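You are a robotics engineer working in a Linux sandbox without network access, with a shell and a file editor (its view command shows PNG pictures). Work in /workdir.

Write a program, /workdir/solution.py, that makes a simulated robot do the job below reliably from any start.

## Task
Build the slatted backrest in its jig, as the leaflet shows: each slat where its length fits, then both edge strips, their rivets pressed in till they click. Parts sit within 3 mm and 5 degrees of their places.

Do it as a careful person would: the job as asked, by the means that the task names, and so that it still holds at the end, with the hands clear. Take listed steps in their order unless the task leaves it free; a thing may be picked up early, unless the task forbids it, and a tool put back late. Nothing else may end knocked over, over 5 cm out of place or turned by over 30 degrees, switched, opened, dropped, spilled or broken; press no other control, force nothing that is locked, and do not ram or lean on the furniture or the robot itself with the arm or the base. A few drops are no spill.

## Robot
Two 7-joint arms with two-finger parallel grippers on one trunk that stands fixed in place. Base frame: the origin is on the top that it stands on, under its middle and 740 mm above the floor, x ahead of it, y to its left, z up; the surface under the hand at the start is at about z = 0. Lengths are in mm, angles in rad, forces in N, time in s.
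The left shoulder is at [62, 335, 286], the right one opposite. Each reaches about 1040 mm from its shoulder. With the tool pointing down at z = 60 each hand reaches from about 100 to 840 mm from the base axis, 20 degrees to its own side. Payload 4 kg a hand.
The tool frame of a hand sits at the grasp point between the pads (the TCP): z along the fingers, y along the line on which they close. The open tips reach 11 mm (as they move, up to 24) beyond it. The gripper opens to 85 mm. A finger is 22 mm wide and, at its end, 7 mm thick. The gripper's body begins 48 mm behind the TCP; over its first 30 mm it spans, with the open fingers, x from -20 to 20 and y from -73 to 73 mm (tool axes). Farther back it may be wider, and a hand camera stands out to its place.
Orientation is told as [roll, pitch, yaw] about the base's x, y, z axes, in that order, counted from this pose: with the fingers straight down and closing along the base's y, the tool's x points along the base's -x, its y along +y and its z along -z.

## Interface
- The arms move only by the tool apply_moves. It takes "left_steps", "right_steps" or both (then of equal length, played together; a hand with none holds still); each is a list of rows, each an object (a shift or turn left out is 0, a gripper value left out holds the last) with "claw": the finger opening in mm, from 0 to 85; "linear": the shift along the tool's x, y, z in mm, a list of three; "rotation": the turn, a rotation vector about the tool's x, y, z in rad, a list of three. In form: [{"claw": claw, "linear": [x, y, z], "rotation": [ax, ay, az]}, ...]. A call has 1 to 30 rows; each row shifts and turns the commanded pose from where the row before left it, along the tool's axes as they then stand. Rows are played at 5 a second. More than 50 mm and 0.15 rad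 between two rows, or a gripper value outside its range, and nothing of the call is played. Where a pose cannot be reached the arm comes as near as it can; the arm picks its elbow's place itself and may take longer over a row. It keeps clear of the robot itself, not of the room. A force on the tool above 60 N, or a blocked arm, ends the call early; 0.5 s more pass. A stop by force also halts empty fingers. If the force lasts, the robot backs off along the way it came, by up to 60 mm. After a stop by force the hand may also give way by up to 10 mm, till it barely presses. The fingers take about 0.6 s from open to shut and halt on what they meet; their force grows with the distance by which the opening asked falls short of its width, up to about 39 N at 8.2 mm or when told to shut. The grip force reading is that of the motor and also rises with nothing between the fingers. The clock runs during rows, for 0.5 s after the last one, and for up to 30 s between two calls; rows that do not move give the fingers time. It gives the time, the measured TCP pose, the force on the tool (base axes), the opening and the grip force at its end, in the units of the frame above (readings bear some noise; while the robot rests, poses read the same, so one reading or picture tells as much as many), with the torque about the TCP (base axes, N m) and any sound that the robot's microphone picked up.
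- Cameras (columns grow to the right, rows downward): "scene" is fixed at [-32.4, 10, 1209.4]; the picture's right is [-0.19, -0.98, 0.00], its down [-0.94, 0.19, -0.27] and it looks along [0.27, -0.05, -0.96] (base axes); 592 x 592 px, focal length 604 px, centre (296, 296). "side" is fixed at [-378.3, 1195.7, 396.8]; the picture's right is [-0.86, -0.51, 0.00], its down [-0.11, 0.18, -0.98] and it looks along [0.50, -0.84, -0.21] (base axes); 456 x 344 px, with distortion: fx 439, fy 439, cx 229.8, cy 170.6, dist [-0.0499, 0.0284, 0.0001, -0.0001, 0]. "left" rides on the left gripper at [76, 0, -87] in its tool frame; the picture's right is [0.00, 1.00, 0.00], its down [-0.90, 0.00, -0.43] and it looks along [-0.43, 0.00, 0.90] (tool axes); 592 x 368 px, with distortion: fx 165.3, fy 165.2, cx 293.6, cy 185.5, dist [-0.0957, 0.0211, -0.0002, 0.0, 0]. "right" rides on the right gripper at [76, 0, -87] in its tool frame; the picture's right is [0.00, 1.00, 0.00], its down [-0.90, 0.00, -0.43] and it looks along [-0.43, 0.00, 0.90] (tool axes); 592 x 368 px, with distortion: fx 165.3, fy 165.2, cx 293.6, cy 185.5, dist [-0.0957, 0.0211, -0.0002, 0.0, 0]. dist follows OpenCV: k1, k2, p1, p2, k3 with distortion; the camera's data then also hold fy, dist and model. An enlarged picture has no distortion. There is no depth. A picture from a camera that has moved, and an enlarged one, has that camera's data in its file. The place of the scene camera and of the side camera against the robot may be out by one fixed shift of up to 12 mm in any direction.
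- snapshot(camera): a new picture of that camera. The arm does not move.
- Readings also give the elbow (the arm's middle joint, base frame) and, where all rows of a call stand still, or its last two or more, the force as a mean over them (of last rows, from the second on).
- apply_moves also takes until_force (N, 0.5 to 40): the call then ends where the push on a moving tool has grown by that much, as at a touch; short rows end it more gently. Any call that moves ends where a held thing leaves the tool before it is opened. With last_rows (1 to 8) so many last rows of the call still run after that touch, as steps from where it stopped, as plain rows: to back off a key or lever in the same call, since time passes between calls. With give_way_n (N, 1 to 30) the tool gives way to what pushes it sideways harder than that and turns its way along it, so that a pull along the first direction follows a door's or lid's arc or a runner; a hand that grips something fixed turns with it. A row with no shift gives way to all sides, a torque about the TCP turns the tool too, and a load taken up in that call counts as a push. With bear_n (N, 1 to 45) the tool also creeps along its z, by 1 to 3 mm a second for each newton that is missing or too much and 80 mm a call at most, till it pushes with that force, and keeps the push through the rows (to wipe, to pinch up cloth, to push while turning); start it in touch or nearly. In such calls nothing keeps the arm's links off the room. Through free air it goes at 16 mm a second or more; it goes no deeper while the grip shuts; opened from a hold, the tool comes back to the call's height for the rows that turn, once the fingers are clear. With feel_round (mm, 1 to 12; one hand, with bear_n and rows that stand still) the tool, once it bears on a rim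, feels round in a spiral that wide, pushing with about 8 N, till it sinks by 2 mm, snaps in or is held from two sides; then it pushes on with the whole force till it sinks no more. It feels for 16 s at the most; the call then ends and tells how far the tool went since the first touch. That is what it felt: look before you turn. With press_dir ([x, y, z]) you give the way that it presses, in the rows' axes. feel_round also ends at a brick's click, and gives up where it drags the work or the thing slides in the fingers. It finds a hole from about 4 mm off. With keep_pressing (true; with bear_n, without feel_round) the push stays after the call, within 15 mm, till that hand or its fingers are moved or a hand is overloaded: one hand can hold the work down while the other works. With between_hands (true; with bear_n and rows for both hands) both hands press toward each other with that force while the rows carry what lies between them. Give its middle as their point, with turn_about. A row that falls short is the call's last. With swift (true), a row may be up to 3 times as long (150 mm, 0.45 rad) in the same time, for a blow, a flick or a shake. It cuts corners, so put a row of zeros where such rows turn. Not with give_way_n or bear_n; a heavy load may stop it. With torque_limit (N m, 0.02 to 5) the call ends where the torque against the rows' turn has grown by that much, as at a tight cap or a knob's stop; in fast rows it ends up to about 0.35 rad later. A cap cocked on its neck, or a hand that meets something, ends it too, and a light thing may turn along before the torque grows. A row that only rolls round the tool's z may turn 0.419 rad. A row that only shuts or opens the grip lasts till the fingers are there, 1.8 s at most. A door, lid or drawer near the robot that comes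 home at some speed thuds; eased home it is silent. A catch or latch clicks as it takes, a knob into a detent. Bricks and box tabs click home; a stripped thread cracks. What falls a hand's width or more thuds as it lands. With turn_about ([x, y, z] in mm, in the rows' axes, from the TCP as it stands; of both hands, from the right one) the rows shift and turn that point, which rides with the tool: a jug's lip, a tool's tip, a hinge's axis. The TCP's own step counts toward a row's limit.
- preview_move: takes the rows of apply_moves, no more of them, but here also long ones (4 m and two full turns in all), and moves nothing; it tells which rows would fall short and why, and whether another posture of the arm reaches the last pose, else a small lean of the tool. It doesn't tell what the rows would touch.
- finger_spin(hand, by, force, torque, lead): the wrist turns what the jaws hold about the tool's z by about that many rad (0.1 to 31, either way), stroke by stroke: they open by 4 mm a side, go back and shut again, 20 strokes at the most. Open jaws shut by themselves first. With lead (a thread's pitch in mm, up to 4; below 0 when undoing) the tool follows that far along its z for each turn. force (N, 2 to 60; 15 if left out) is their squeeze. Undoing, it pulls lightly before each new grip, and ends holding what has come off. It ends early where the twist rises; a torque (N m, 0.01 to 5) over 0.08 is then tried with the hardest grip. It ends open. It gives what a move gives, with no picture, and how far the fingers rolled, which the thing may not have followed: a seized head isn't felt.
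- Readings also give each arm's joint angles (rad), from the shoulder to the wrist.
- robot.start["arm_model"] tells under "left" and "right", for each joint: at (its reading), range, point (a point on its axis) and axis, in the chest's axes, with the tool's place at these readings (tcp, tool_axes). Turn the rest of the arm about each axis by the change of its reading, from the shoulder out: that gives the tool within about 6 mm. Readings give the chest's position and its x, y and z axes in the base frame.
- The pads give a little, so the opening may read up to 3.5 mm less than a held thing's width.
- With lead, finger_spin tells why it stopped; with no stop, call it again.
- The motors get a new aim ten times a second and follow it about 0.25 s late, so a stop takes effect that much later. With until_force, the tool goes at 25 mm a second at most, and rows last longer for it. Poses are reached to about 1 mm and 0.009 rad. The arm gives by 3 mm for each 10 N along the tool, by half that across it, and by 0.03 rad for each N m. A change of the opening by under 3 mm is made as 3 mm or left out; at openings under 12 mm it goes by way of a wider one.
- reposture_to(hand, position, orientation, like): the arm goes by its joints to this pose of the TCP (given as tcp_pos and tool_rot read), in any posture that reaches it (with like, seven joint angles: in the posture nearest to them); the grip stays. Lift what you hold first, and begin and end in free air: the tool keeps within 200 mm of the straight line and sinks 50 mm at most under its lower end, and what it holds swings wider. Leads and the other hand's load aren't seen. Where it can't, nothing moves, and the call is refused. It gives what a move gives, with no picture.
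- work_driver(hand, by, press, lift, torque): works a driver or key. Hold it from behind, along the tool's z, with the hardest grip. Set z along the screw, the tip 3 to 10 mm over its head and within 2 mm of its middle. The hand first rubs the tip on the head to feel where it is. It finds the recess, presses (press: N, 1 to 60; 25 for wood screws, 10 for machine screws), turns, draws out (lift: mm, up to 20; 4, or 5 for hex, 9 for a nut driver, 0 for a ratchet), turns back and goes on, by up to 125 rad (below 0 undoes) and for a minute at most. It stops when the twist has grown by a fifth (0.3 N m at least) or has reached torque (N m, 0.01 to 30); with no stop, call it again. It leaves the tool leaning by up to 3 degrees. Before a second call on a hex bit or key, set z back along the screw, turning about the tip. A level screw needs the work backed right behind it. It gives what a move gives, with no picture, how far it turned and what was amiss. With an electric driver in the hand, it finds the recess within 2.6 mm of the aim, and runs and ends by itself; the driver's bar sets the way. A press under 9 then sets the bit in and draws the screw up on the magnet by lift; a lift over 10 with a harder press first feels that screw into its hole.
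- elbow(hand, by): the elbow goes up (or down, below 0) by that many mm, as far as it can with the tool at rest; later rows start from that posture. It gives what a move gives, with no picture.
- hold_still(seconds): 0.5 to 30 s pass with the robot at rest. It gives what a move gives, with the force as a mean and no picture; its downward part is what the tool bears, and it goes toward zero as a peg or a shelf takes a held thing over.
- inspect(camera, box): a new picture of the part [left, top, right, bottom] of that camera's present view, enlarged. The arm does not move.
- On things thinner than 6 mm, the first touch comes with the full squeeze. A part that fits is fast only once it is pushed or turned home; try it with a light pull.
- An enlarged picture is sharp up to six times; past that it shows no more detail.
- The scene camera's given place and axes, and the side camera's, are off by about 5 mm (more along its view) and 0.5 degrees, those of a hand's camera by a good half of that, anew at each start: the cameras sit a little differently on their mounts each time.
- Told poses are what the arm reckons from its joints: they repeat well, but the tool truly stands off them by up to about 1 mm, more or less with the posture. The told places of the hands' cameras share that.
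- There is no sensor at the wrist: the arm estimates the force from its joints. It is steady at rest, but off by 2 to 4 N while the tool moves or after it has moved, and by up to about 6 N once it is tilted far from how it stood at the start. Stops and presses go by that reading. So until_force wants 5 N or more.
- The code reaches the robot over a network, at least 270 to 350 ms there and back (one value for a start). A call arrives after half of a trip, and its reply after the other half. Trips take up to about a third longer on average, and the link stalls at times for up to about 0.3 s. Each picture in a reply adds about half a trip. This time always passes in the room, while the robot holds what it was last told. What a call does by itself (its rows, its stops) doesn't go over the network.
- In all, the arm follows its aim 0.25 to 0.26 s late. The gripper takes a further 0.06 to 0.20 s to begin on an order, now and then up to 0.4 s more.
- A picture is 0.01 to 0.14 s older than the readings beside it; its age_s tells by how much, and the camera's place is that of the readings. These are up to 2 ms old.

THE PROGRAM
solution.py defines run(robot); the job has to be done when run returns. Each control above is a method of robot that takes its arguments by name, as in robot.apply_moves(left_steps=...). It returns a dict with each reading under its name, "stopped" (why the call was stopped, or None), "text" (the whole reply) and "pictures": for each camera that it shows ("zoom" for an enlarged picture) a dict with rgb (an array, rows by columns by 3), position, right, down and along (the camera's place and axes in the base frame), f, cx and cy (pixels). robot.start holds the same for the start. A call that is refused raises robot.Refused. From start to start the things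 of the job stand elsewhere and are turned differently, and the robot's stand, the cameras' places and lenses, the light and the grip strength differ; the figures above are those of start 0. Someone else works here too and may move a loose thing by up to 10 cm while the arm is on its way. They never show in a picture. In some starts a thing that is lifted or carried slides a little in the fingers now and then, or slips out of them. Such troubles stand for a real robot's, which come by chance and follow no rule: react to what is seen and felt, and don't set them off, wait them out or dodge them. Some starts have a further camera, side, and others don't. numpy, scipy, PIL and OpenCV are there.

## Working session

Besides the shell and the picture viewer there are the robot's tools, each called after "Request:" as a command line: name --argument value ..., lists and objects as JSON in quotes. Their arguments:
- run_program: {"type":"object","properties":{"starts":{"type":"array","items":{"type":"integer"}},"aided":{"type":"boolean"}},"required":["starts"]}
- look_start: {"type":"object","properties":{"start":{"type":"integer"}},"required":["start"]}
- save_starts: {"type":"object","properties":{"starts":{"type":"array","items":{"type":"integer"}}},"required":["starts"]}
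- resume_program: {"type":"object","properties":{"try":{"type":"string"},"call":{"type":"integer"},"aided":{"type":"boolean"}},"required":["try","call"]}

Start 0 reads:
time_s: 0.0
left_tcp_pos: [540.1, 61.9, 302.9]
left_tool_rot: [0.0, 0.0, 0.0]
left_contact_force: [0.0, 0.0, 0.0]
left_wrist_torque: [0.0, 0.0, 0.0]
left_gripper_width: 85.2
left_grasp_force: 0.0
left_joint angles: [0.297, 0.635, -0.442, 1.031, 0.258, 1.524, 2.468]
left_elbow: [299.0, 262.9, 625.7]
right_tcp_pos: [457.0, -294.4, 326.6]
right_tool_rot: [0.0, 0.0, 0.0]
right_contact_force: [0.0, 0.0, 0.0]
right_wrist_torque: [0.0, 0.0, 0.0]
right_gripper_width: 85.2
right_grasp_force: 0.1
right_joint angles: [-0.77, 0.593, -1.466, 1.522, 0.59, 1.552, 2.454]
right_elbow: [217.2, -497.9, 637.9]
chest position: [-0.1, -0.0, 285.7]
chest axes: [[1.0, -0.0004, 0.0], [0.0004, 1.0, 0.0], [0.0, 0.0, 1.0]]
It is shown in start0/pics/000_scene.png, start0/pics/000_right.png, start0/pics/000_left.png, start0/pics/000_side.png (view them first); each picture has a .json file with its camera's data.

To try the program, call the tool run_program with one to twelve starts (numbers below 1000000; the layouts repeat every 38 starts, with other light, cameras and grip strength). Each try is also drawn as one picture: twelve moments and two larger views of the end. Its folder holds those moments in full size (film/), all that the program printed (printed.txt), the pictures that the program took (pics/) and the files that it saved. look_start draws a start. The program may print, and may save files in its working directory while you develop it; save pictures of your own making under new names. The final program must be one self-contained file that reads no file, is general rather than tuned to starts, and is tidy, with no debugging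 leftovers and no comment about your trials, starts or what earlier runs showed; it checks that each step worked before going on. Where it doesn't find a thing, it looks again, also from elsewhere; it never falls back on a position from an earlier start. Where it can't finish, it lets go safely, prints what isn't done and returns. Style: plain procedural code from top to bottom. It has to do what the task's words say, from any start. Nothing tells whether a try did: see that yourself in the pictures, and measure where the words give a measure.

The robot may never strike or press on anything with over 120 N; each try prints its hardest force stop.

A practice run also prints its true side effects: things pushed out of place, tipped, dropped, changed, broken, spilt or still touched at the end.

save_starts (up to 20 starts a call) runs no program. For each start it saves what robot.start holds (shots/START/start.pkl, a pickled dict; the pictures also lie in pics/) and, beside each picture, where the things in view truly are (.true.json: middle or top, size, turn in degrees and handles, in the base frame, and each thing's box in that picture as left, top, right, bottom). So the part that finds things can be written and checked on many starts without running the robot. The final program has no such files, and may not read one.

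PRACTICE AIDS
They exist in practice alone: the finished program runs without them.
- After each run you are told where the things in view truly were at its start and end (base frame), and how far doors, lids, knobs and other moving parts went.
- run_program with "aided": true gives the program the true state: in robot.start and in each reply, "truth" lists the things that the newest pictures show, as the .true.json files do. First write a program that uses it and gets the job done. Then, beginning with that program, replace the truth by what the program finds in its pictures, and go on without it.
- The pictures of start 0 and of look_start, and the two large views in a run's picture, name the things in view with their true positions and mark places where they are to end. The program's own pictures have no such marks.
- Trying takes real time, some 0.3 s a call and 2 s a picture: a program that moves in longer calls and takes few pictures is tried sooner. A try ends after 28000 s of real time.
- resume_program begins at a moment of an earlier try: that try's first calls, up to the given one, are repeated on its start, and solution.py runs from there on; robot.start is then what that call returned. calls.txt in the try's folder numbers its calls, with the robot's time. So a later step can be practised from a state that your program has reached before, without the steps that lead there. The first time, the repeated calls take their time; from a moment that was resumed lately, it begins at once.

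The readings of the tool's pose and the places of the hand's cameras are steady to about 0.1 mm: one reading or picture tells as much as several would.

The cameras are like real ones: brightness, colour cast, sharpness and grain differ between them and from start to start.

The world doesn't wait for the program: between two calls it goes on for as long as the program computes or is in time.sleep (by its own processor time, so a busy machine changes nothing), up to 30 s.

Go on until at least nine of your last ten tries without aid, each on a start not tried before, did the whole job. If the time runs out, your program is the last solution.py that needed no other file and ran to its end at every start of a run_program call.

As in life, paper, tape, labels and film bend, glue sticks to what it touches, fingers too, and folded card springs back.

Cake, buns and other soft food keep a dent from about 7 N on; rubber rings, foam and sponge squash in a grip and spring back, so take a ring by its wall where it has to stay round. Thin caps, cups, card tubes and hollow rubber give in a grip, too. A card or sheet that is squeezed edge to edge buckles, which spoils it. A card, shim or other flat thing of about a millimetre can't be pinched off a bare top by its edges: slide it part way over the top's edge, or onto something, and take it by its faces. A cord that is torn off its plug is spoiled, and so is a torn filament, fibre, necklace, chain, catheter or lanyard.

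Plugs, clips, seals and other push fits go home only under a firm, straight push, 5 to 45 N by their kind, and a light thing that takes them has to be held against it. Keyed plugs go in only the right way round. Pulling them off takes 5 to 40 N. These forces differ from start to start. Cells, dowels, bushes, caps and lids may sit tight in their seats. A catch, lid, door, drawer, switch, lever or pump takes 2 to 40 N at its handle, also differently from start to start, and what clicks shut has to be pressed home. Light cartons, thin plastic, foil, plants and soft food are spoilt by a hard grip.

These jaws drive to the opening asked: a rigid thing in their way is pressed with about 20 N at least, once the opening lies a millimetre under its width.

```bash
cd /workdir; ls -laR . | head -50; cat start0/pics/*.json | head -150
```

```text
.:
total 16
drwxr-xr-x  4 agent agent 4096 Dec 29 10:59 .
drwxr-xr-x 22 root  root  4096 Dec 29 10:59 ..
drwxr-xr-x  2 agent agent 4096 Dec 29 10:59 pics
drwxr-xr-x  3 agent agent 4096 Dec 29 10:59 start0

./pics:
total 8
drwxr-xr-x 2 agent agent 4096 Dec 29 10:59 .
drwxr-xr-x 4 agent agent 4096 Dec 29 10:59 ..

./start0:
total 12
drwxr-xr-x 3 agent agent 4096 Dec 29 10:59 .
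drwxr-xr-x 4 agent agent 4096 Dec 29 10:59 ..
drwxr-xr-x 2 agent agent 4096 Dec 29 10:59 pics

./start0/pics:
total 1392
drwxr-xr-x 2 agent agent   4096 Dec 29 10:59 .
drwxr-xr-x 3 agent agent   4096 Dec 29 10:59 ..
-rw-r--r-- 1 agent agent    266 Jan  1  1970 000_left.json
-rw-r--r-- 1 agent agent 315838 Jan  1  1970 000_left.png
-rw-r--r-- 1 agent agent    271 Jan  1  1970 000_right.json
-rw-r--r-- 1 agent agent 321993 Jan  1  1970 000_right.png
-rw-r--r-- 1 agent agent    196 Jan  1  1970 000_scene.json
-rw-r--r-- 1 agent agent 528934 Jan  1  1970 000_scene.png
-rw-r--r-- 1 agent agent    275 Jan  1  1970 000_side.json
-rw-r--r-- 1 agent agent 222588 Jan  1  1970 000_side.png
{"position": [464.0, 62.1, 389.6], "right": [0.0019, 1.0, -0.0], "down": [0.9023, -0.0017, 0.4311], "along": [0.4311, -0.0009, -0.9023], "f": 165.3, "cx": 293.6, "cy": 185.5, "fy": 165.2, "dist": [-0.0957, 0.0211, -0.0002, 0.0, 0], "model": "radial", "age_s": 0.055}{"position": [380.1, -294.4, 412.8], "right": [0.0014, 1.0, -0.0006], "down": [0.9021, -0.0009, 0.4314], "along": [0.4314, -0.0012, -0.9021], "f": 165.3, "cx": 293.6, "cy": 185.5, "fy": 165.2, "dist": [-0.0957, 0.0211, -0.0002, 0.0, 0], "model": "radial", "age_s": 0.043}{"position": [-32.4, 10.0, 1209.4], "right": [-0.1946, -0.9809, 0.0], "down": [-0.9443, 0.1873, -0.2706], "along": [0.2655, -0.0527, -0.9627], "f": 604.1, "cx": 296.0, "cy": 296.0, "age_s": 0.078}{"position": [-378.3, 1195.7, 396.8], "right": [-0.859, -0.512, 0.0], "down": [-0.1086, 0.1823, -0.9772], "along": [0.5003, -0.8394, -0.2122], "f": 439.0, "cx": 229.8, "cy": 170.6, "fy": 439.0, "dist": [-0.0499, 0.0284, 0.0001, -0.0001, 0], "model": "radial", "age_s": 0.094}
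```

View /workdir/start0/pics/000_scene.png

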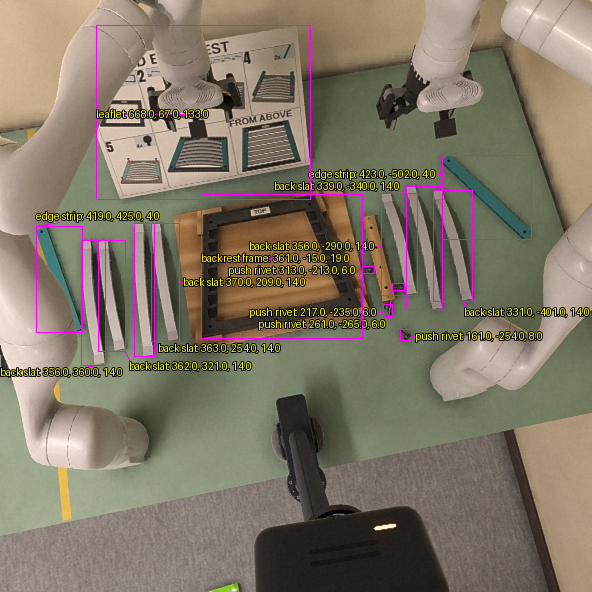

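View /workdir/start0/pics/000_right.png

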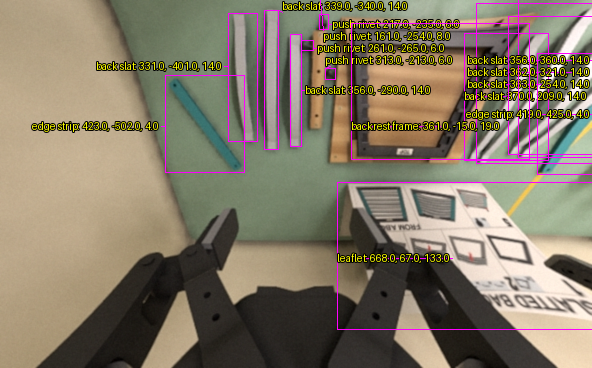

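View /workdir/start0/pics/000_left.png

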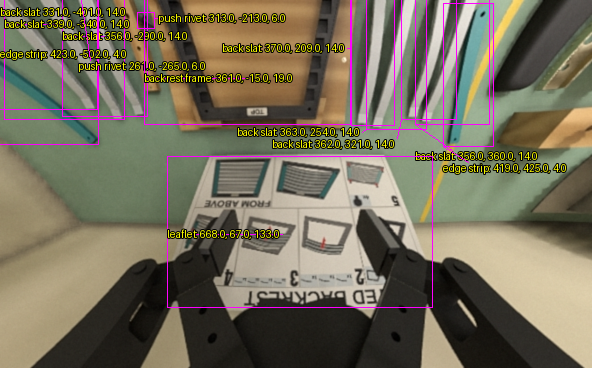

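View /workdir/start0/pics/000_side.png

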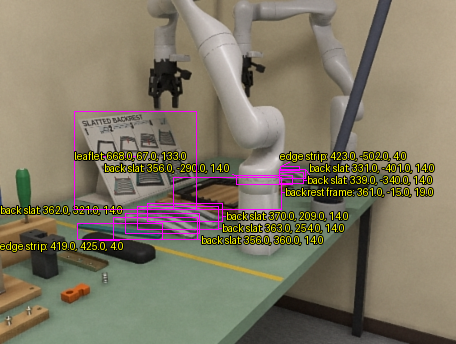

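Request:
save_starts --starts '[0,1,2,3,4,5,6,7,8,9,10,11,12,13,14,15,16,17,18,19]'

```text
shots/0: start.pkl, pics/000_scene.true.json, pics/000_right.true.json, pics/000_left.true.json, pics/000_side.true.json
shots/1: start.pkl, pics/000_scene.true.json, pics/000_right.true.json, pics/000_left.true.json, pics/000_side.true.json
shots/2: start.pkl, pics/000_scene.true.json, pics/000_right.true.json, pics/000_left.true.json, pics/000_side.true.json
shots/3: start.pkl, pics/000_scene.true.json, pics/000_right.true.json, pics/000_left.true.json, pics/000_side.true.json
shots/4: start.pkl, pics/000_scene.true.json, pics/000_right.true.json, pics/000_left.true.json, pics/000_side.true.json
shots/5: start.pkl, pics/000_scene.true.json, pics/000_right.true.json, pics/000_left.true.json, pics/000_side.true.json
shots/6: start.pkl, pics/000_scene.true.json, pics/000_right.true.json, pics/000_left.true.json, pics/000_side.true.json
shots/7: start.pkl, pics/000_scene.true.json, pics/000_right.true.json, pics/000_left.true.json, pics/000_side.true.json
shots/8: start.pkl, pics/000_scene.true.json, pics/000_right.true.json, pics/000_left.true.json, pics/000_side.true.json
shots/9: start.pkl, pics/000_scene.true.json, pics/000_right.true.json, pics/000_left.true.json, pics/000_side.true.json
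shots/10: start.pkl, pics/000_scene.true.json, pics/000_right.true.json, pics/000_left.true.json, pics/000_side.true.json
shots/11: start.pkl, pics/000_scene.true.json, pics/000_right.true.json, pics/000_left.true.json, pics/000_side.true.json
shots/12: start.pkl, pics/000_scene.true.json, pics/000_right.true.json, pics/000_left.true.json, pics/000_side.true.json
shots/13: start.pkl, pics/000_scene.true.json, pics/000_right.true.json, pics/000_left.true.json, pics/000_side.true.json
shots/14: start.pkl, pics/000_scene.true.json, pics/000_right.true.json, pics/000_left.true.json, pics/000_side.true.json
shots/15: start.pkl, pics/000_scene.true.json, pics/000_right.true.json, pics/000_left.true.json, pics/000_side.true.json
shots/16: start.pkl, pics/000_scene.true.json, pics/000_right.true.json, pics/000_left.true.json, pics/000_side.true.json
shots/17: start.pkl, pics/000_scene.true.json, pics/000_right.true.json, pics/000_left.true.json, pics/000_side.true.json
shots/18: start.pkl, pics/000_scene.true.json, pics/000_right.true.json, pics/000_left.true.json, pics/000_side.true.json
shots/19: start.pkl, pics/000_scene.true.json, pics/000_right.true.json, pics/000_left.true.json, pics/000_side.true.json
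```

```bash
cd /workdir; ls -R shots | head -40; nproc; free -g; python3 -c "import cv2, scipy, numpy; print(cv2.__version__, scipy.__version__, numpy.__version__)"; python3 --version; pip list 2>/dev/null
```

```text
shots:
0
1
10
11
12
13
14
15
16
17
18
19
2
3
4
5
6
7
8
9

shots/0:
pics
start.pkl

shots/0/pics:
000_left.json
000_left.png
000_left.true.json
000_right.json
000_right.png
000_right.true.json
000_scene.json
000_scene.png
000_scene.true.json
000_side.json
000_side.png
000_side.true.json

2
               total        used        free      shared  buff/cache   available
Mem:               3           0           3           0           0           3
Swap:              0           0           0
4.12.0 1.16.1 2.3.5
Python 3.13.15
```

```bash
cd /workdir; cat shots/0/pics/000_scene.true.json; echo; python3 -c "
import pickle
d=pickle.load(open('shots/0/start.pkl','rb'))
for k,v in d.items():
    if k=='pictures':
        for c,p in v.items(): print(c,{a:(b.shape if a=='rgb' else b) for a,b in p.items()})
    else: print(k,':',v)
"
```

```text
{"time_s": 0.0, "things": [{"name": "back slat", "centre": [370.0, 209.0, 14.0], "size": [258.0, 20.0, 28.0], "yaw": 0.0, "tilt": 0, "foot_top_z": [0.0, 28.0], "box": [151, 223, 179, 341]}, {"name": "back slat", "centre": [363.0, 254.0, 14.0], "size": [287.0, 20.0, 28.0], "yaw": -3.0, "tilt": 0, "foot_top_z": [0.0, 28.0], "box": [134, 223, 154, 356]}, {"name": "back slat", "centre": [362.0, 321.0, 14.0], "size": [239.0, 20.0, 28.0], "yaw": 2.0, "tilt": 0, "foot_top_z": [0.0, 28.0], "box": [98, 240, 125, 351]}, {"name": "back slat", "centre": [356.0, 360.0, 14.0], "size": [268.0, 20.0, 28.0], "yaw": 0.0, "tilt": 0, "foot_top_z": [0.0, 28.0], "box": [81, 240, 105, 365]}, {"name": "back slat", "centre": [356.0, -290.0, 14.0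], "size": [229.0, 20.0, 28.0], "yaw": 0.0, "tilt": 0, "foot_top_z": [0.0, 28.0], "box": [381, 193, 417, 295]}, {"name": "back slat", "centre": [339.0, -340.0, 14.0], "size": [277.0, 20.0, 28.0], "yaw": -3.0, "tilt": 0, "foot_top_z": [0.0, 28.0], "box": [406, 186, 442, 309]}, {"name": "back slat", "centre": [331.0, -401.0, 14.0], "size": [248.0, 20.0, 28.0], "yaw": 0.0, "tilt": 0, "foot_top_z": [0.0, 28.0], "box": [433, 190, 472, 301]}, {"name": "edge strip", "centre": [419.0, 425.0, 4.0], "size": [24.0, 246.0, 8.0], "yaw": -78.0, "tilt": 0, "foot_top_z": [0.0, 8.0], "box": [36, 226, 82, 332]}, {"name": "edge strip", "centre": [423.0, -502.0, 4.0], "size": [24.0, 246.0, 8.0], "yaw": 121.0, "tilt": 0, "foot_top_z": [0.0, 8.0], "box": [442, 155, 531, 239]}, {"name": "push rivet", "centre": [161.0, -254.0, 8.0], "size": [15.0, 15.0, 24.0], "yaw": 143.0, "tilt": 93, "foot_top_z": [-2.0, 17.0], "box": [400, 329, 411, 340]}, {"name": "push rivet", "centre": [261.0, -265.0, 6.0], "size": [15.0, 15.0, 24.0], "yaw": 45.0, "tilt": 78, "foot_top_z": [-4.0, 17.0], "box": [392, 283, 404, 290]}, {"name": "push rivet", "centre": [313.0, -213.0, 6.0], "size": [15.0, 15.0, 24.0], "yaw": -47.0, "tilt": 72, "foot_top_z": [-8.0, 20.0], "box": [362, 266, 374, 273]}, {"name": "push rivet", "centre": [217.0, -235.0, 6.0], "size": [15.0, 15.0, 24.0], "yaw": 130.0, "tilt": 73, "foot_top_z": [-7.0, 19.0], "box": [383, 304, 392, 316]}, {"name": "leaflet", "centre": [668.0, 67.0, 133.0], "size": [420.0, 193.0, 265.0], "yaw": -90.0, "tilt": 0, "foot_top_z": [0.0, 265.0], "box": [96, 25, 310, 199]}, {"name": "backrest frame", "centre": [361.0, -15.0, 19.0], "size": [328.0, 260.0, 19.0], "yaw": -90.0, "tilt": 0, "foot_top_z": [9.0, 28.0], "box": [201, 194, 362, 338]}]}
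stopped : None
text : time_s: 0.0
left_tcp_pos: [540.1, 61.9, 302.9]
left_tool_rot: [0.0, 0.0, 0.0]
left_contact_force: [0.0, 0.0, 0.0]
left_wrist_torque: [0.0, 0.0, 0.0]
left_gripper_width: 85.2
left_grasp_force: 0.0
left_joint angles: [0.297, 0.635, -0.442, 1.031, 0.258, 1.524, 2.468]
left_elbow: [299.0, 262.9, 625.7]
right_tcp_pos: [457.0, -294.4, 326.6]
right_tool_rot: [0.0, 0.0, 0.0]
right_contact_force: [0.0, 0.0, 0.0]
right_wrist_torque: [0.0, 0.0, 0.0]
right_gripper_width: 85.2
right_grasp_force: 0.1
right_joint angles: [-0.77, 0.593, -1.466, 1.522, 0.59, 1.552, 2.454]
right_elbow: [217.2, -497.9, 637.9]
chest position: [-0.1, -0.0, 285.7]
chest axes: [[1.0, -0.0004, 0.0], [0.0004, 1.0, 0.0], [0.0, 0.0, 1.0]]
time_s : 0.0
left_tcp_pos : [540.1, 61.9, 302.9]
left_tool_rot : [0.0, 0.0, 0.0]
left_contact_force : [0.0, 0.0, 0.0]
left_wrist_torque : [0.0, 0.0, 0.0]
left_gripper_width : 85.2
left_grasp_force : 0.0
left_joint angles : [0.297, 0.635, -0.442, 1.031, 0.258, 1.524, 2.468]
left_elbow : [299.0, 262.9, 625.7]
right_tcp_pos : [457.0, -294.4, 326.6]
right_tool_rot : [0.0, 0.0, 0.0]
right_contact_force : [0.0, 0.0, 0.0]
right_wrist_torque : [0.0, 0.0, 0.0]
right_gripper_width : 85.2
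right_grasp_force : 0.1
right_joint angles : [-0.77, 0.593, -1.466, 1.522, 0.59, 1.552, 2.454]
right_elbow : [217.2, -497.9, 637.9]
chest position : [-0.1, -0.0, 285.7]
chest axes : [[1.0, -0.0004, 0.0], [0.0004, 1.0, 0.0], [0.0, 0.0, 1.0]]
scene {'position': array([ -32.4,   10. , 1209.4]), 'right': array([-0.1946, -0.9809,  0.    ]), 'down': array([-0.9443,  0.1873, -0.2706]), 'along': array([ 0.2655, -0.0527, -0.9627]), 'f': 604.1, 'cx': 296.0, 'cy': 296.0, 'age_s': 0.078, 'rgb': (592, 592, 3)}
right {'position': array([ 380.1, -294.4,  412.8]), 'right': array([ 1.4e-03,  1.0e+00, -6.0e-04]), 'down': array([ 9.021e-01, -9.000e-04,  4.314e-01]), 'along': array([ 0.4314, -0.0012, -0.9021]), 'f': 165.3, 'cx': 293.6, 'cy': 185.5, 'fy': 165.2, 'dist': array([-0.0957,  0.0211, -0.0002,  0.    ,  0.    ]), 'model': 'radial', 'age_s': 0.043, 'rgb': (368, 592, 3)}
left {'position': array([464. ,  62.1, 389.6]), 'right': array([ 0.0019,  1.    , -0.    ]), 'down': array([ 0.9023, -0.0017,  0.4311]), 'along': array([ 4.311e-01, -9.000e-04, -9.023e-01]), 'f': 165.3, 'cx': 293.6, 'cy': 185.5, 'fy': 165.2, 'dist': array([-0.0957,  0.0211, -0.0002,  0.    ,  0.    ]), 'model': 'radial', 'age_s': 0.055, 'rgb': (368, 592, 3)}
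side {'position': array([-378.3, 1195.7,  396.8]), 'right': array([-0.859, -0.512,  0.   ]), 'down': array([-0.1086,  0.1823, -0.9772]), 'along': array([ 0.5003, -0.8394, -0.2122]), 'f': 439.0, 'cx': 229.8, 'cy': 170.6, 'fy': 439.0, 'dist': array([-0.0499,  0.0284,  0.0001, -0.0001,  0.    ]), 'model': 'radial', 'age_s': 0.094, 'rgb': (344, 456, 3)}
arm_model : {'left': {'at': [0.29758, 0.636, -0.44244, 1.03166, 0.25761, 1.52297, 2.46772], 'range': [[-3.05433, 3.05433], [-2.19911, 2.19911], [-3.05433, 3.05433], [0.03491, 2.53073], [-3.05433, 3.05433], [-2.04204, 2.04204], [-3.05433, 3.05433]], 'point': [[60.0, 330.0, -128.3], [61.6, 335.1, 0.0], [182.9, 304.6, 169.3], [298.6, 263.1, 340.2], [457.4, 128.3, 331.9], [540.0, 62.1, 326.8], [539.9, 61.9, 159.4]], 'axis': [[0.0, 0.0, -1.0], [0.2932, 0.9561, 0.0], [0.5678, -0.1741, 0.8045], [0.5942, 0.763, -0.2543], [0.7803, -0.6236, -0.0476], [0.6243, 0.7812, 0.0002], [0.0002, 0.0, -1.0]], 'slides': [False, False, False, False, False, False, False], 'tcp': [539.9, 62.0, 17.3], 'tool_axes': [[-1.0, 0.0003, -0.0002], [0.0003, 1.0, 0.0], [0.0002, 0.0, -1.0]]}, 'right': {'at': [-0.76899, 0.59306, -1.46538, 1.52228, 0.59044, 1.55247, 2.45463], 'range': [[-3.05433, 3.05433], [-2.19911, 2.19911], [-3.05433, 3.05433], [0.03491, 2.53073], [-3.05433, 3.05433], [-2.04204, 2.04204], [-3.05433, 3.05433]], 'point': [[60.0, -330.0, -128.3], [56.3, -333.9, 0.0], [136.3, -420.2, 174.5], [217.5, -497.8, 352.5], [375.3, -361.5, 352.2], [457.0, -294.2, 350.2], [457.0, -294.2, 182.8]], 'axis': [[0.0, 0.0, 1.0], [0.6954, 0.7186, 0.0], [-0.4016, 0.3887, -0.8293], [-0.5194, 0.6491, 0.5558], [-0.7729, -0.6343, 0.0185], [-0.6344, 0.773, -0.001], [-0.0006, 0.0008, 1.0]], 'slides': [False, False, False, False, False, False, False], 'tcp': [457.1, -294.3,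 40.7], 'tool_axes': [[-1.0, -0.0003, -0.0006], [-0.0003, 1.0, -0.0008], [0.0006, -0.0008, -1.0]]}}
```

Request:
save_starts --starts '[20,21,22,23,24,25,26,27,28,29,30,31,32,33,34,35,36,37,38,39]'

```text
shots/20: start.pkl, pics/000_scene.true.json, pics/000_right.true.json, pics/000_left.true.json, pics/000_side.true.json
shots/21: start.pkl, pics/000_scene.true.json, pics/000_right.true.json, pics/000_left.true.json, pics/000_side.true.json
shots/22: start.pkl, pics/000_scene.true.json, pics/000_right.true.json, pics/000_left.true.json, pics/000_side.true.json
shots/23: start.pkl, pics/000_scene.true.json, pics/000_right.true.json, pics/000_left.true.json, pics/000_side.true.json
shots/24: start.pkl, pics/000_scene.true.json, pics/000_right.true.json, pics/000_left.true.json, pics/000_side.true.json
shots/25: start.pkl, pics/000_scene.true.json, pics/000_right.true.json, pics/000_left.true.json, pics/000_side.true.json
shots/26: start.pkl, pics/000_scene.true.json, pics/000_right.true.json, pics/000_left.true.json, pics/000_side.true.json
shots/27: start.pkl, pics/000_scene.true.json, pics/000_right.true.json, pics/000_left.true.json, pics/000_side.true.json
shots/28: start.pkl, pics/000_scene.true.json, pics/000_right.true.json, pics/000_left.true.json, pics/000_side.true.json
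shots/29: start.pkl, pics/000_scene.true.json, pics/000_right.true.json, pics/000_left.true.json, pics/000_side.true.json
shots/30: start.pkl, pics/000_scene.true.json, pics/000_right.true.json, pics/000_left.true.json, pics/000_side.true.json
shots/31: start.pkl, pics/000_scene.true.json, pics/000_right.true.json, pics/000_left.true.json, pics/000_side.true.json
shots/32: start.pkl, pics/000_scene.true.json, pics/000_right.true.json, pics/000_left.true.json, pics/000_side.true.json
shots/33: start.pkl, pics/000_scene.true.json, pics/000_right.true.json, pics/000_left.true.json, pics/000_side.true.json
shots/34: start.pkl, pics/000_scene.true.json, pics/000_right.true.json, pics/000_left.true.json, pics/000_side.true.json
shots/35: start.pkl, pics/000_scene.true.json, pics/000_right.true.json, pics/000_left.true.json, pics/000_side.true.json
shots/36: start.pkl, pics/000_scene.true.json, pics/000_right.true.json, pics/000_left.true.json, pics/000_side.true.json
shots/37: start.pkl, pics/000_scene.true.json, pics/000_right.true.json, pics/000_left.true.json, pics/000_side.true.json
shots/38: start.pkl, pics/000_scene.true.json, pics/000_right.true.json, pics/000_left.true.json, pics/000_side.true.json
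shots/39: start.pkl, pics/000_scene.true.json, pics/000_right.true.json, pics/000_left.true.json, pics/000_side.true.json
```

```bash
cd /workdir; mkdir -p dev view; cat > dev/mont.py <<'E'
import pickle, numpy as np, cv2, sys
for k,rng in enumerate([range(0,12),range(12,24),range(24,36)]):
    ims=[]
    for s in rng:
        d=pickle.load(open(f'shots/{s}/start.pkl','rb'))
        im=d['pictures']['scene']['rgb'].copy()
        im=cv2.resize(im,(500,500))
        cv2.putText(im,str(s),(10,30),0,1,(255,0,0),2)
        ims.append(im)
    M=np.vstack([np.hstack(ims[i*4:i*4+4]) for i in range(3)])
    cv2.imwrite(f'view/m{k}.png',M[...,::-1])
E
python3 dev/mont.py; python3 - <<'E'
import json,pickle
for s in range(40):
    t=json.load(open(f'/workdir/shots/{s}/pics/000_scene.true.json'))['things']
    d=pickle.load(open(f'/workdir/shots/{s}/start.pkl','rb'))
    fr=[x for x in t if 'frame' in x['name']]
    print(s, [ (x['centre'],x['size'],x['yaw']) for x in fr], 'slats',sorted(int(x['size'][0]) for x in t if x['name']=='back slat'), 'riv',[x['tilt'] for x in t if 'rivet' in x['name']], [x['size'] for x in t if 'strip' in x['name']], set(x['name'] for x in t)-{'back slat','edge strip','push rivet','leaflet','backrest frame'})
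E
```

```text
0 [([361.0, -15.0, 19.0], [328.0, 260.0, 19.0], -90.0)] slats [229, 239, 248, 258, 268, 277, 287] riv [93, 78, 72, 73] [[24.0, 246.0, 8.0], [24.0, 246.0, 8.0]] set()
1 [([361.0, -115.0, 19.0], [328.0, 260.0, 19.0], -90.0)] slats [229, 239, 248, 258, 268, 277, 287] riv [93, 93, 93, 93] [[24.0, 246.0, 8.0], [24.0, 246.0, 8.0]] set()
2 [([361.0, -15.0, 19.0], [328.0, 260.0, 19.0], -90.0)] slats [229, 239, 248, 258, 268, 277, 287] riv [93, 93, 93, 73] [[24.0, 246.0, 8.0], [24.0, 246.0, 8.0]] set()
3 [([361.0, -15.0, 19.0], [328.0, 260.0, 19.0], -90.0)] slats [229, 239, 248, 258, 268, 277, 287] riv [93, 93, 93, 93] [[24.0, 246.0, 8.0], [24.0, 246.0, 8.0]] set()
4 [([361.0, -15.0, 19.0], [328.0, 260.0, 19.0], -90.0)] slats [229, 239, 248, 258, 268, 277, 287] riv [93, 73, 93, 93] [[24.0, 246.0, 8.0], [24.0, 246.0, 8.0]] set()
5 [([361.0, -15.0, 19.0], [328.0, 260.0, 19.0], -90.0)] slats [229, 239, 248, 258, 268, 277, 287] riv [93, 93, 93, 93] [[24.0, 246.0, 8.0], [24.0, 246.0, 8.0]] set()
6 [([361.0, -15.0, 19.0], [328.0, 260.0, 19.0], -90.0)] slats [229, 239, 248, 258, 268, 277, 287] riv [93, 93, 93, 93] [[24.0, 246.0, 8.0], [24.0, 246.0, 8.0]] set()
7 [([361.0, -15.0, 19.0], [328.0, 260.0, 19.0], -90.0)] slats [229, 239, 248, 258, 268, 277, 287] riv [93, 93, 93, 93] [[24.0, 246.0, 8.0], [24.0, 246.0, 8.0]] set()
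8 [([361.0, -15.0, 19.0], [328.0, 260.0, 19.0], -90.0)] slats [229, 239, 248, 258, 268, 277, 287] riv [93, 93, 93, 93] [[24.0, 246.0, 8.0], [24.0, 246.0, 8.0]] set()
9 [([361.0, -15.0, 19.0], [328.0, 260.0, 19.0], -90.0)] slats [229, 239, 248, 258, 268, 277, 287] riv [93, 93, 111, 93] [[24.0, 246.0, 8.0], [24.0, 246.0, 8.0]] set()
10 [([361.0, -15.0, 19.0], [328.0, 260.0, 19.0], -90.0)] slats [229, 239, 248, 258, 268, 277, 287] riv [93, 93, 93, 93] [[24.0, 246.0, 8.0], [24.0, 246.0, 8.0]] {'arm pad'}
11 [([361.0, -15.0, 19.0], [328.0, 260.0, 19.0], -90.0)] slats [229, 239, 248, 258, 268, 277, 287] riv [93, 93, 93, 93] [[24.0, 246.0, 8.0], [24.0, 246.0, 8.0]] set()
12 [([361.0, -115.0, 19.0], [328.0, 260.0, 19.0], -90.0)] slats [229, 239, 248, 258, 268, 277, 287] riv [109, 93, 93, 93] [[24.0, 246.0, 8.0], [24.0, 246.0, 8.0]] set()
13 [([361.0, -115.0, 19.0], [328.0, 260.0, 19.0], -90.0)] slats [229, 239, 248, 258, 268, 277, 287] riv [180, 93, 93, 93] [[24.0, 246.0, 8.0], [24.0, 246.0, 8.0]] set()
14 [([361.0, -15.0, 19.0], [328.0, 260.0, 19.0], -90.0)] slats [229, 239, 248, 258, 268, 277, 287] riv [111, 107, 93, 93] [[24.0, 246.0, 8.0], [24.0, 246.0, 8.0]] {'arm pad'}
15 [([361.0, -115.0, 19.0], [328.0, 260.0, 19.0], -90.0)] slats [229, 239, 248, 258, 268, 277, 287] riv [93, 93, 93, 93] [[24.0, 246.0, 8.0], [24.0, 246.0, 8.0]] set()
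16 [([361.0, -15.0, 19.0], [328.0, 260.0, 19.0], -90.0)] slats [229, 239, 248, 258, 268, 277, 287] riv [93, 93, 110, 93] [[24.0, 246.0, 8.0], [24.0, 246.0, 8.0]] set()
17 [([361.0, -15.0, 19.0], [328.0, 260.0, 19.0], -90.0)] slats [229, 239, 248, 258, 268, 277, 287] riv [93, 93, 109, 113] [[24.0, 246.0, 8.0], [24.0, 246.0, 8.0]] {'arm pad'}
18 [([361.0, -15.0, 19.0], [328.0, 260.0, 19.0], -90.0)] slats [229, 239, 248, 258, 268, 277, 287] riv [93, 93, 93, 73] [[24.0, 246.0, 8.0], [24.0, 246.0, 8.0]] set()
19 [([361.0, -15.0, 19.0], [328.0, 260.0, 19.0], -90.0)] slats [229, 239, 248, 258, 268, 277, 287] riv [93, 93, 93, 93] [[24.0, 246.0, 8.0], [24.0, 246.0, 8.0]] set()
20 [([361.0, -15.0, 19.0], [328.0, 260.0, 19.0], -90.0)] slats [229, 239, 248, 258, 268, 277, 287] riv [93, 93, 93, 93] [[24.0, 246.0, 8.0], [24.0, 246.0, 8.0]] set()
21 [([311.0, -65.0, 19.0], [328.0, 260.0, 19.0], -90.0)] slats [229, 239, 248, 258, 268, 277, 287] riv [93, 93, 93, 93] [[24.0, 246.0, 8.0], [24.0, 246.0, 8.0]] set()
22 [([361.0, -15.0, 19.0], [328.0, 260.0, 19.0], -90.0)] slats [229, 239, 248, 258, 268, 277, 287] riv [93, 93, 93, 105] [[24.0, 246.0, 8.0], [24.0, 246.0, 8.0]] {'cross screwdriver'}
23 [([361.0, -15.0, 19.0], [328.0, 260.0, 19.0], -90.0)] slats [229, 239, 248, 258, 268, 277, 287] riv [93, 93, 93, 93] [[24.0, 246.0, 8.0], [24.0, 246.0, 8.0]] set()
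24 [([361.0, -15.0, 19.0], [328.0, 260.0, 19.0], -90.0)] slats [229, 239, 248, 258, 268, 277, 287] riv [73, 93, 93, 93] [[24.0, 246.0, 8.0], [24.0, 246.0, 8.0]] set()
25 [([361.0, -15.0, 19.0], [328.0, 260.0, 19.0], -90.0)] slats [229, 239, 248, 258, 268, 277, 287] riv [93, 93, 93, 93] [[24.0, 246.0, 8.0], [24.0, 246.0, 8.0]] set()
26 [([361.0, -15.0, 19.0], [328.0, 260.0, 19.0], -90.0)] slats [229, 239, 248, 258, 268, 277, 287] riv [93, 93, 93, 93] [[24.0, 246.0, 8.0], [24.0, 246.0, 8.0]] set()
27 [] slats [229, 239, 248, 258, 268, 277, 287] riv [93, 93, 93] [[24.0, 246.0, 8.0], [24.0, 246.0, 8.0]] {'way bar (green end pushed in: it drives in; red: o', 'electric cross screwdriver', 'arm pad', 'cross screwdriver'}
28 [([361.0, -15.0, 19.0], [328.0, 260.0, 19.0], -90.0)] slats [229, 239, 248, 258, 268, 277, 287] riv [93, 73, 93, 93] [[24.0, 246.0, 8.0], [24.0, 246.0, 8.0]] set()
29 [([361.0, -15.0, 19.0], [328.0, 260.0, 19.0], -90.0)] slats [229, 239, 248, 258, 268, 277, 287] riv [93, 93, 93, 93] [[24.0, 246.0, 8.0], [24.0, 246.0, 8.0]] set()
30 [([361.0, -65.0, 19.0], [328.0, 260.0, 19.0], -90.0)] slats [229, 239, 248, 258, 268, 277, 287] riv [93, 93, 73, 93] [[24.0, 246.0, 8.0], [24.0, 246.0, 8.0]] set()
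31 [([361.0, -15.0, 19.0], [328.0, 260.0, 19.0], -90.0)] slats [229, 239, 248, 258, 268, 277, 287] riv [93, 109, 93, 93] [[24.0, 246.0, 8.0], [24.0, 246.0, 8.0]] set()
32 [([361.0, -15.0, 19.0], [328.0, 260.0, 19.0], -90.0)] slats [229, 239, 248, 258, 268, 277, 287] riv [93, 93, 93, 93] [[24.0, 246.0, 8.0], [24.0, 246.0, 8.0]] set()
33 [([361.0, -115.0, 19.0], [328.0, 260.0, 19.0], -90.0)] slats [229, 239, 248, 258, 268, 277, 287] riv [110, 93, 108, 93] [[24.0, 246.0, 8.0], [24.0, 246.0, 8.0]] set()
34 [([361.0, -15.0, 19.0], [328.0, 260.0, 19.0], -90.0)] slats [229, 239, 248, 258, 268, 277, 287] riv [93, 93, 93] [[24.0, 246.0, 8.0], [24.0, 246.0, 8.0]] set()
35 [([361.0, -15.0, 19.0], [328.0, 260.0, 19.0], -90.0)] slats [229, 239, 248, 258, 268, 277, 287] riv [180, 93, 93, 93] [[24.0, 246.0, 8.0], [24.0, 246.0, 8.0]] set()
36 [([361.0, -15.0, 19.0], [328.0, 260.0, 19.0], -90.0)] slats [229, 239, 248, 258, 268, 277, 287] riv [93, 93, 93, 93] [[24.0, 246.0, 8.0], [24.0, 246.0, 8.0]] set()
37 [([361.0, -15.0, 19.0], [328.0, 260.0, 19.0], -90.0)] slats [229, 239, 248, 258, 268, 277, 287] riv [93, 93, 93, 93] [[24.0, 246.0, 8.0], [24.0, 246.0, 8.0]] set()
38 [([361.0, -15.0, 19.0], [328.0, 260.0, 19.0], -90.0)] slats [229, 239, 248, 258, 268, 277, 287] riv [93, 78, 72, 73] [[24.0, 246.0, 8.0], [24.0, 246.0, 8.0]] set()
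39 [([361.0, -115.0, 19.0], [328.0, 260.0, 19.0], -90.0)] slats [229, 239, 248, 258, 268, 277, 287] riv [93, 93, 93, 93] [[24.0, 246.0, 8.0], [24.0, 246.0, 8.0]] set()
```

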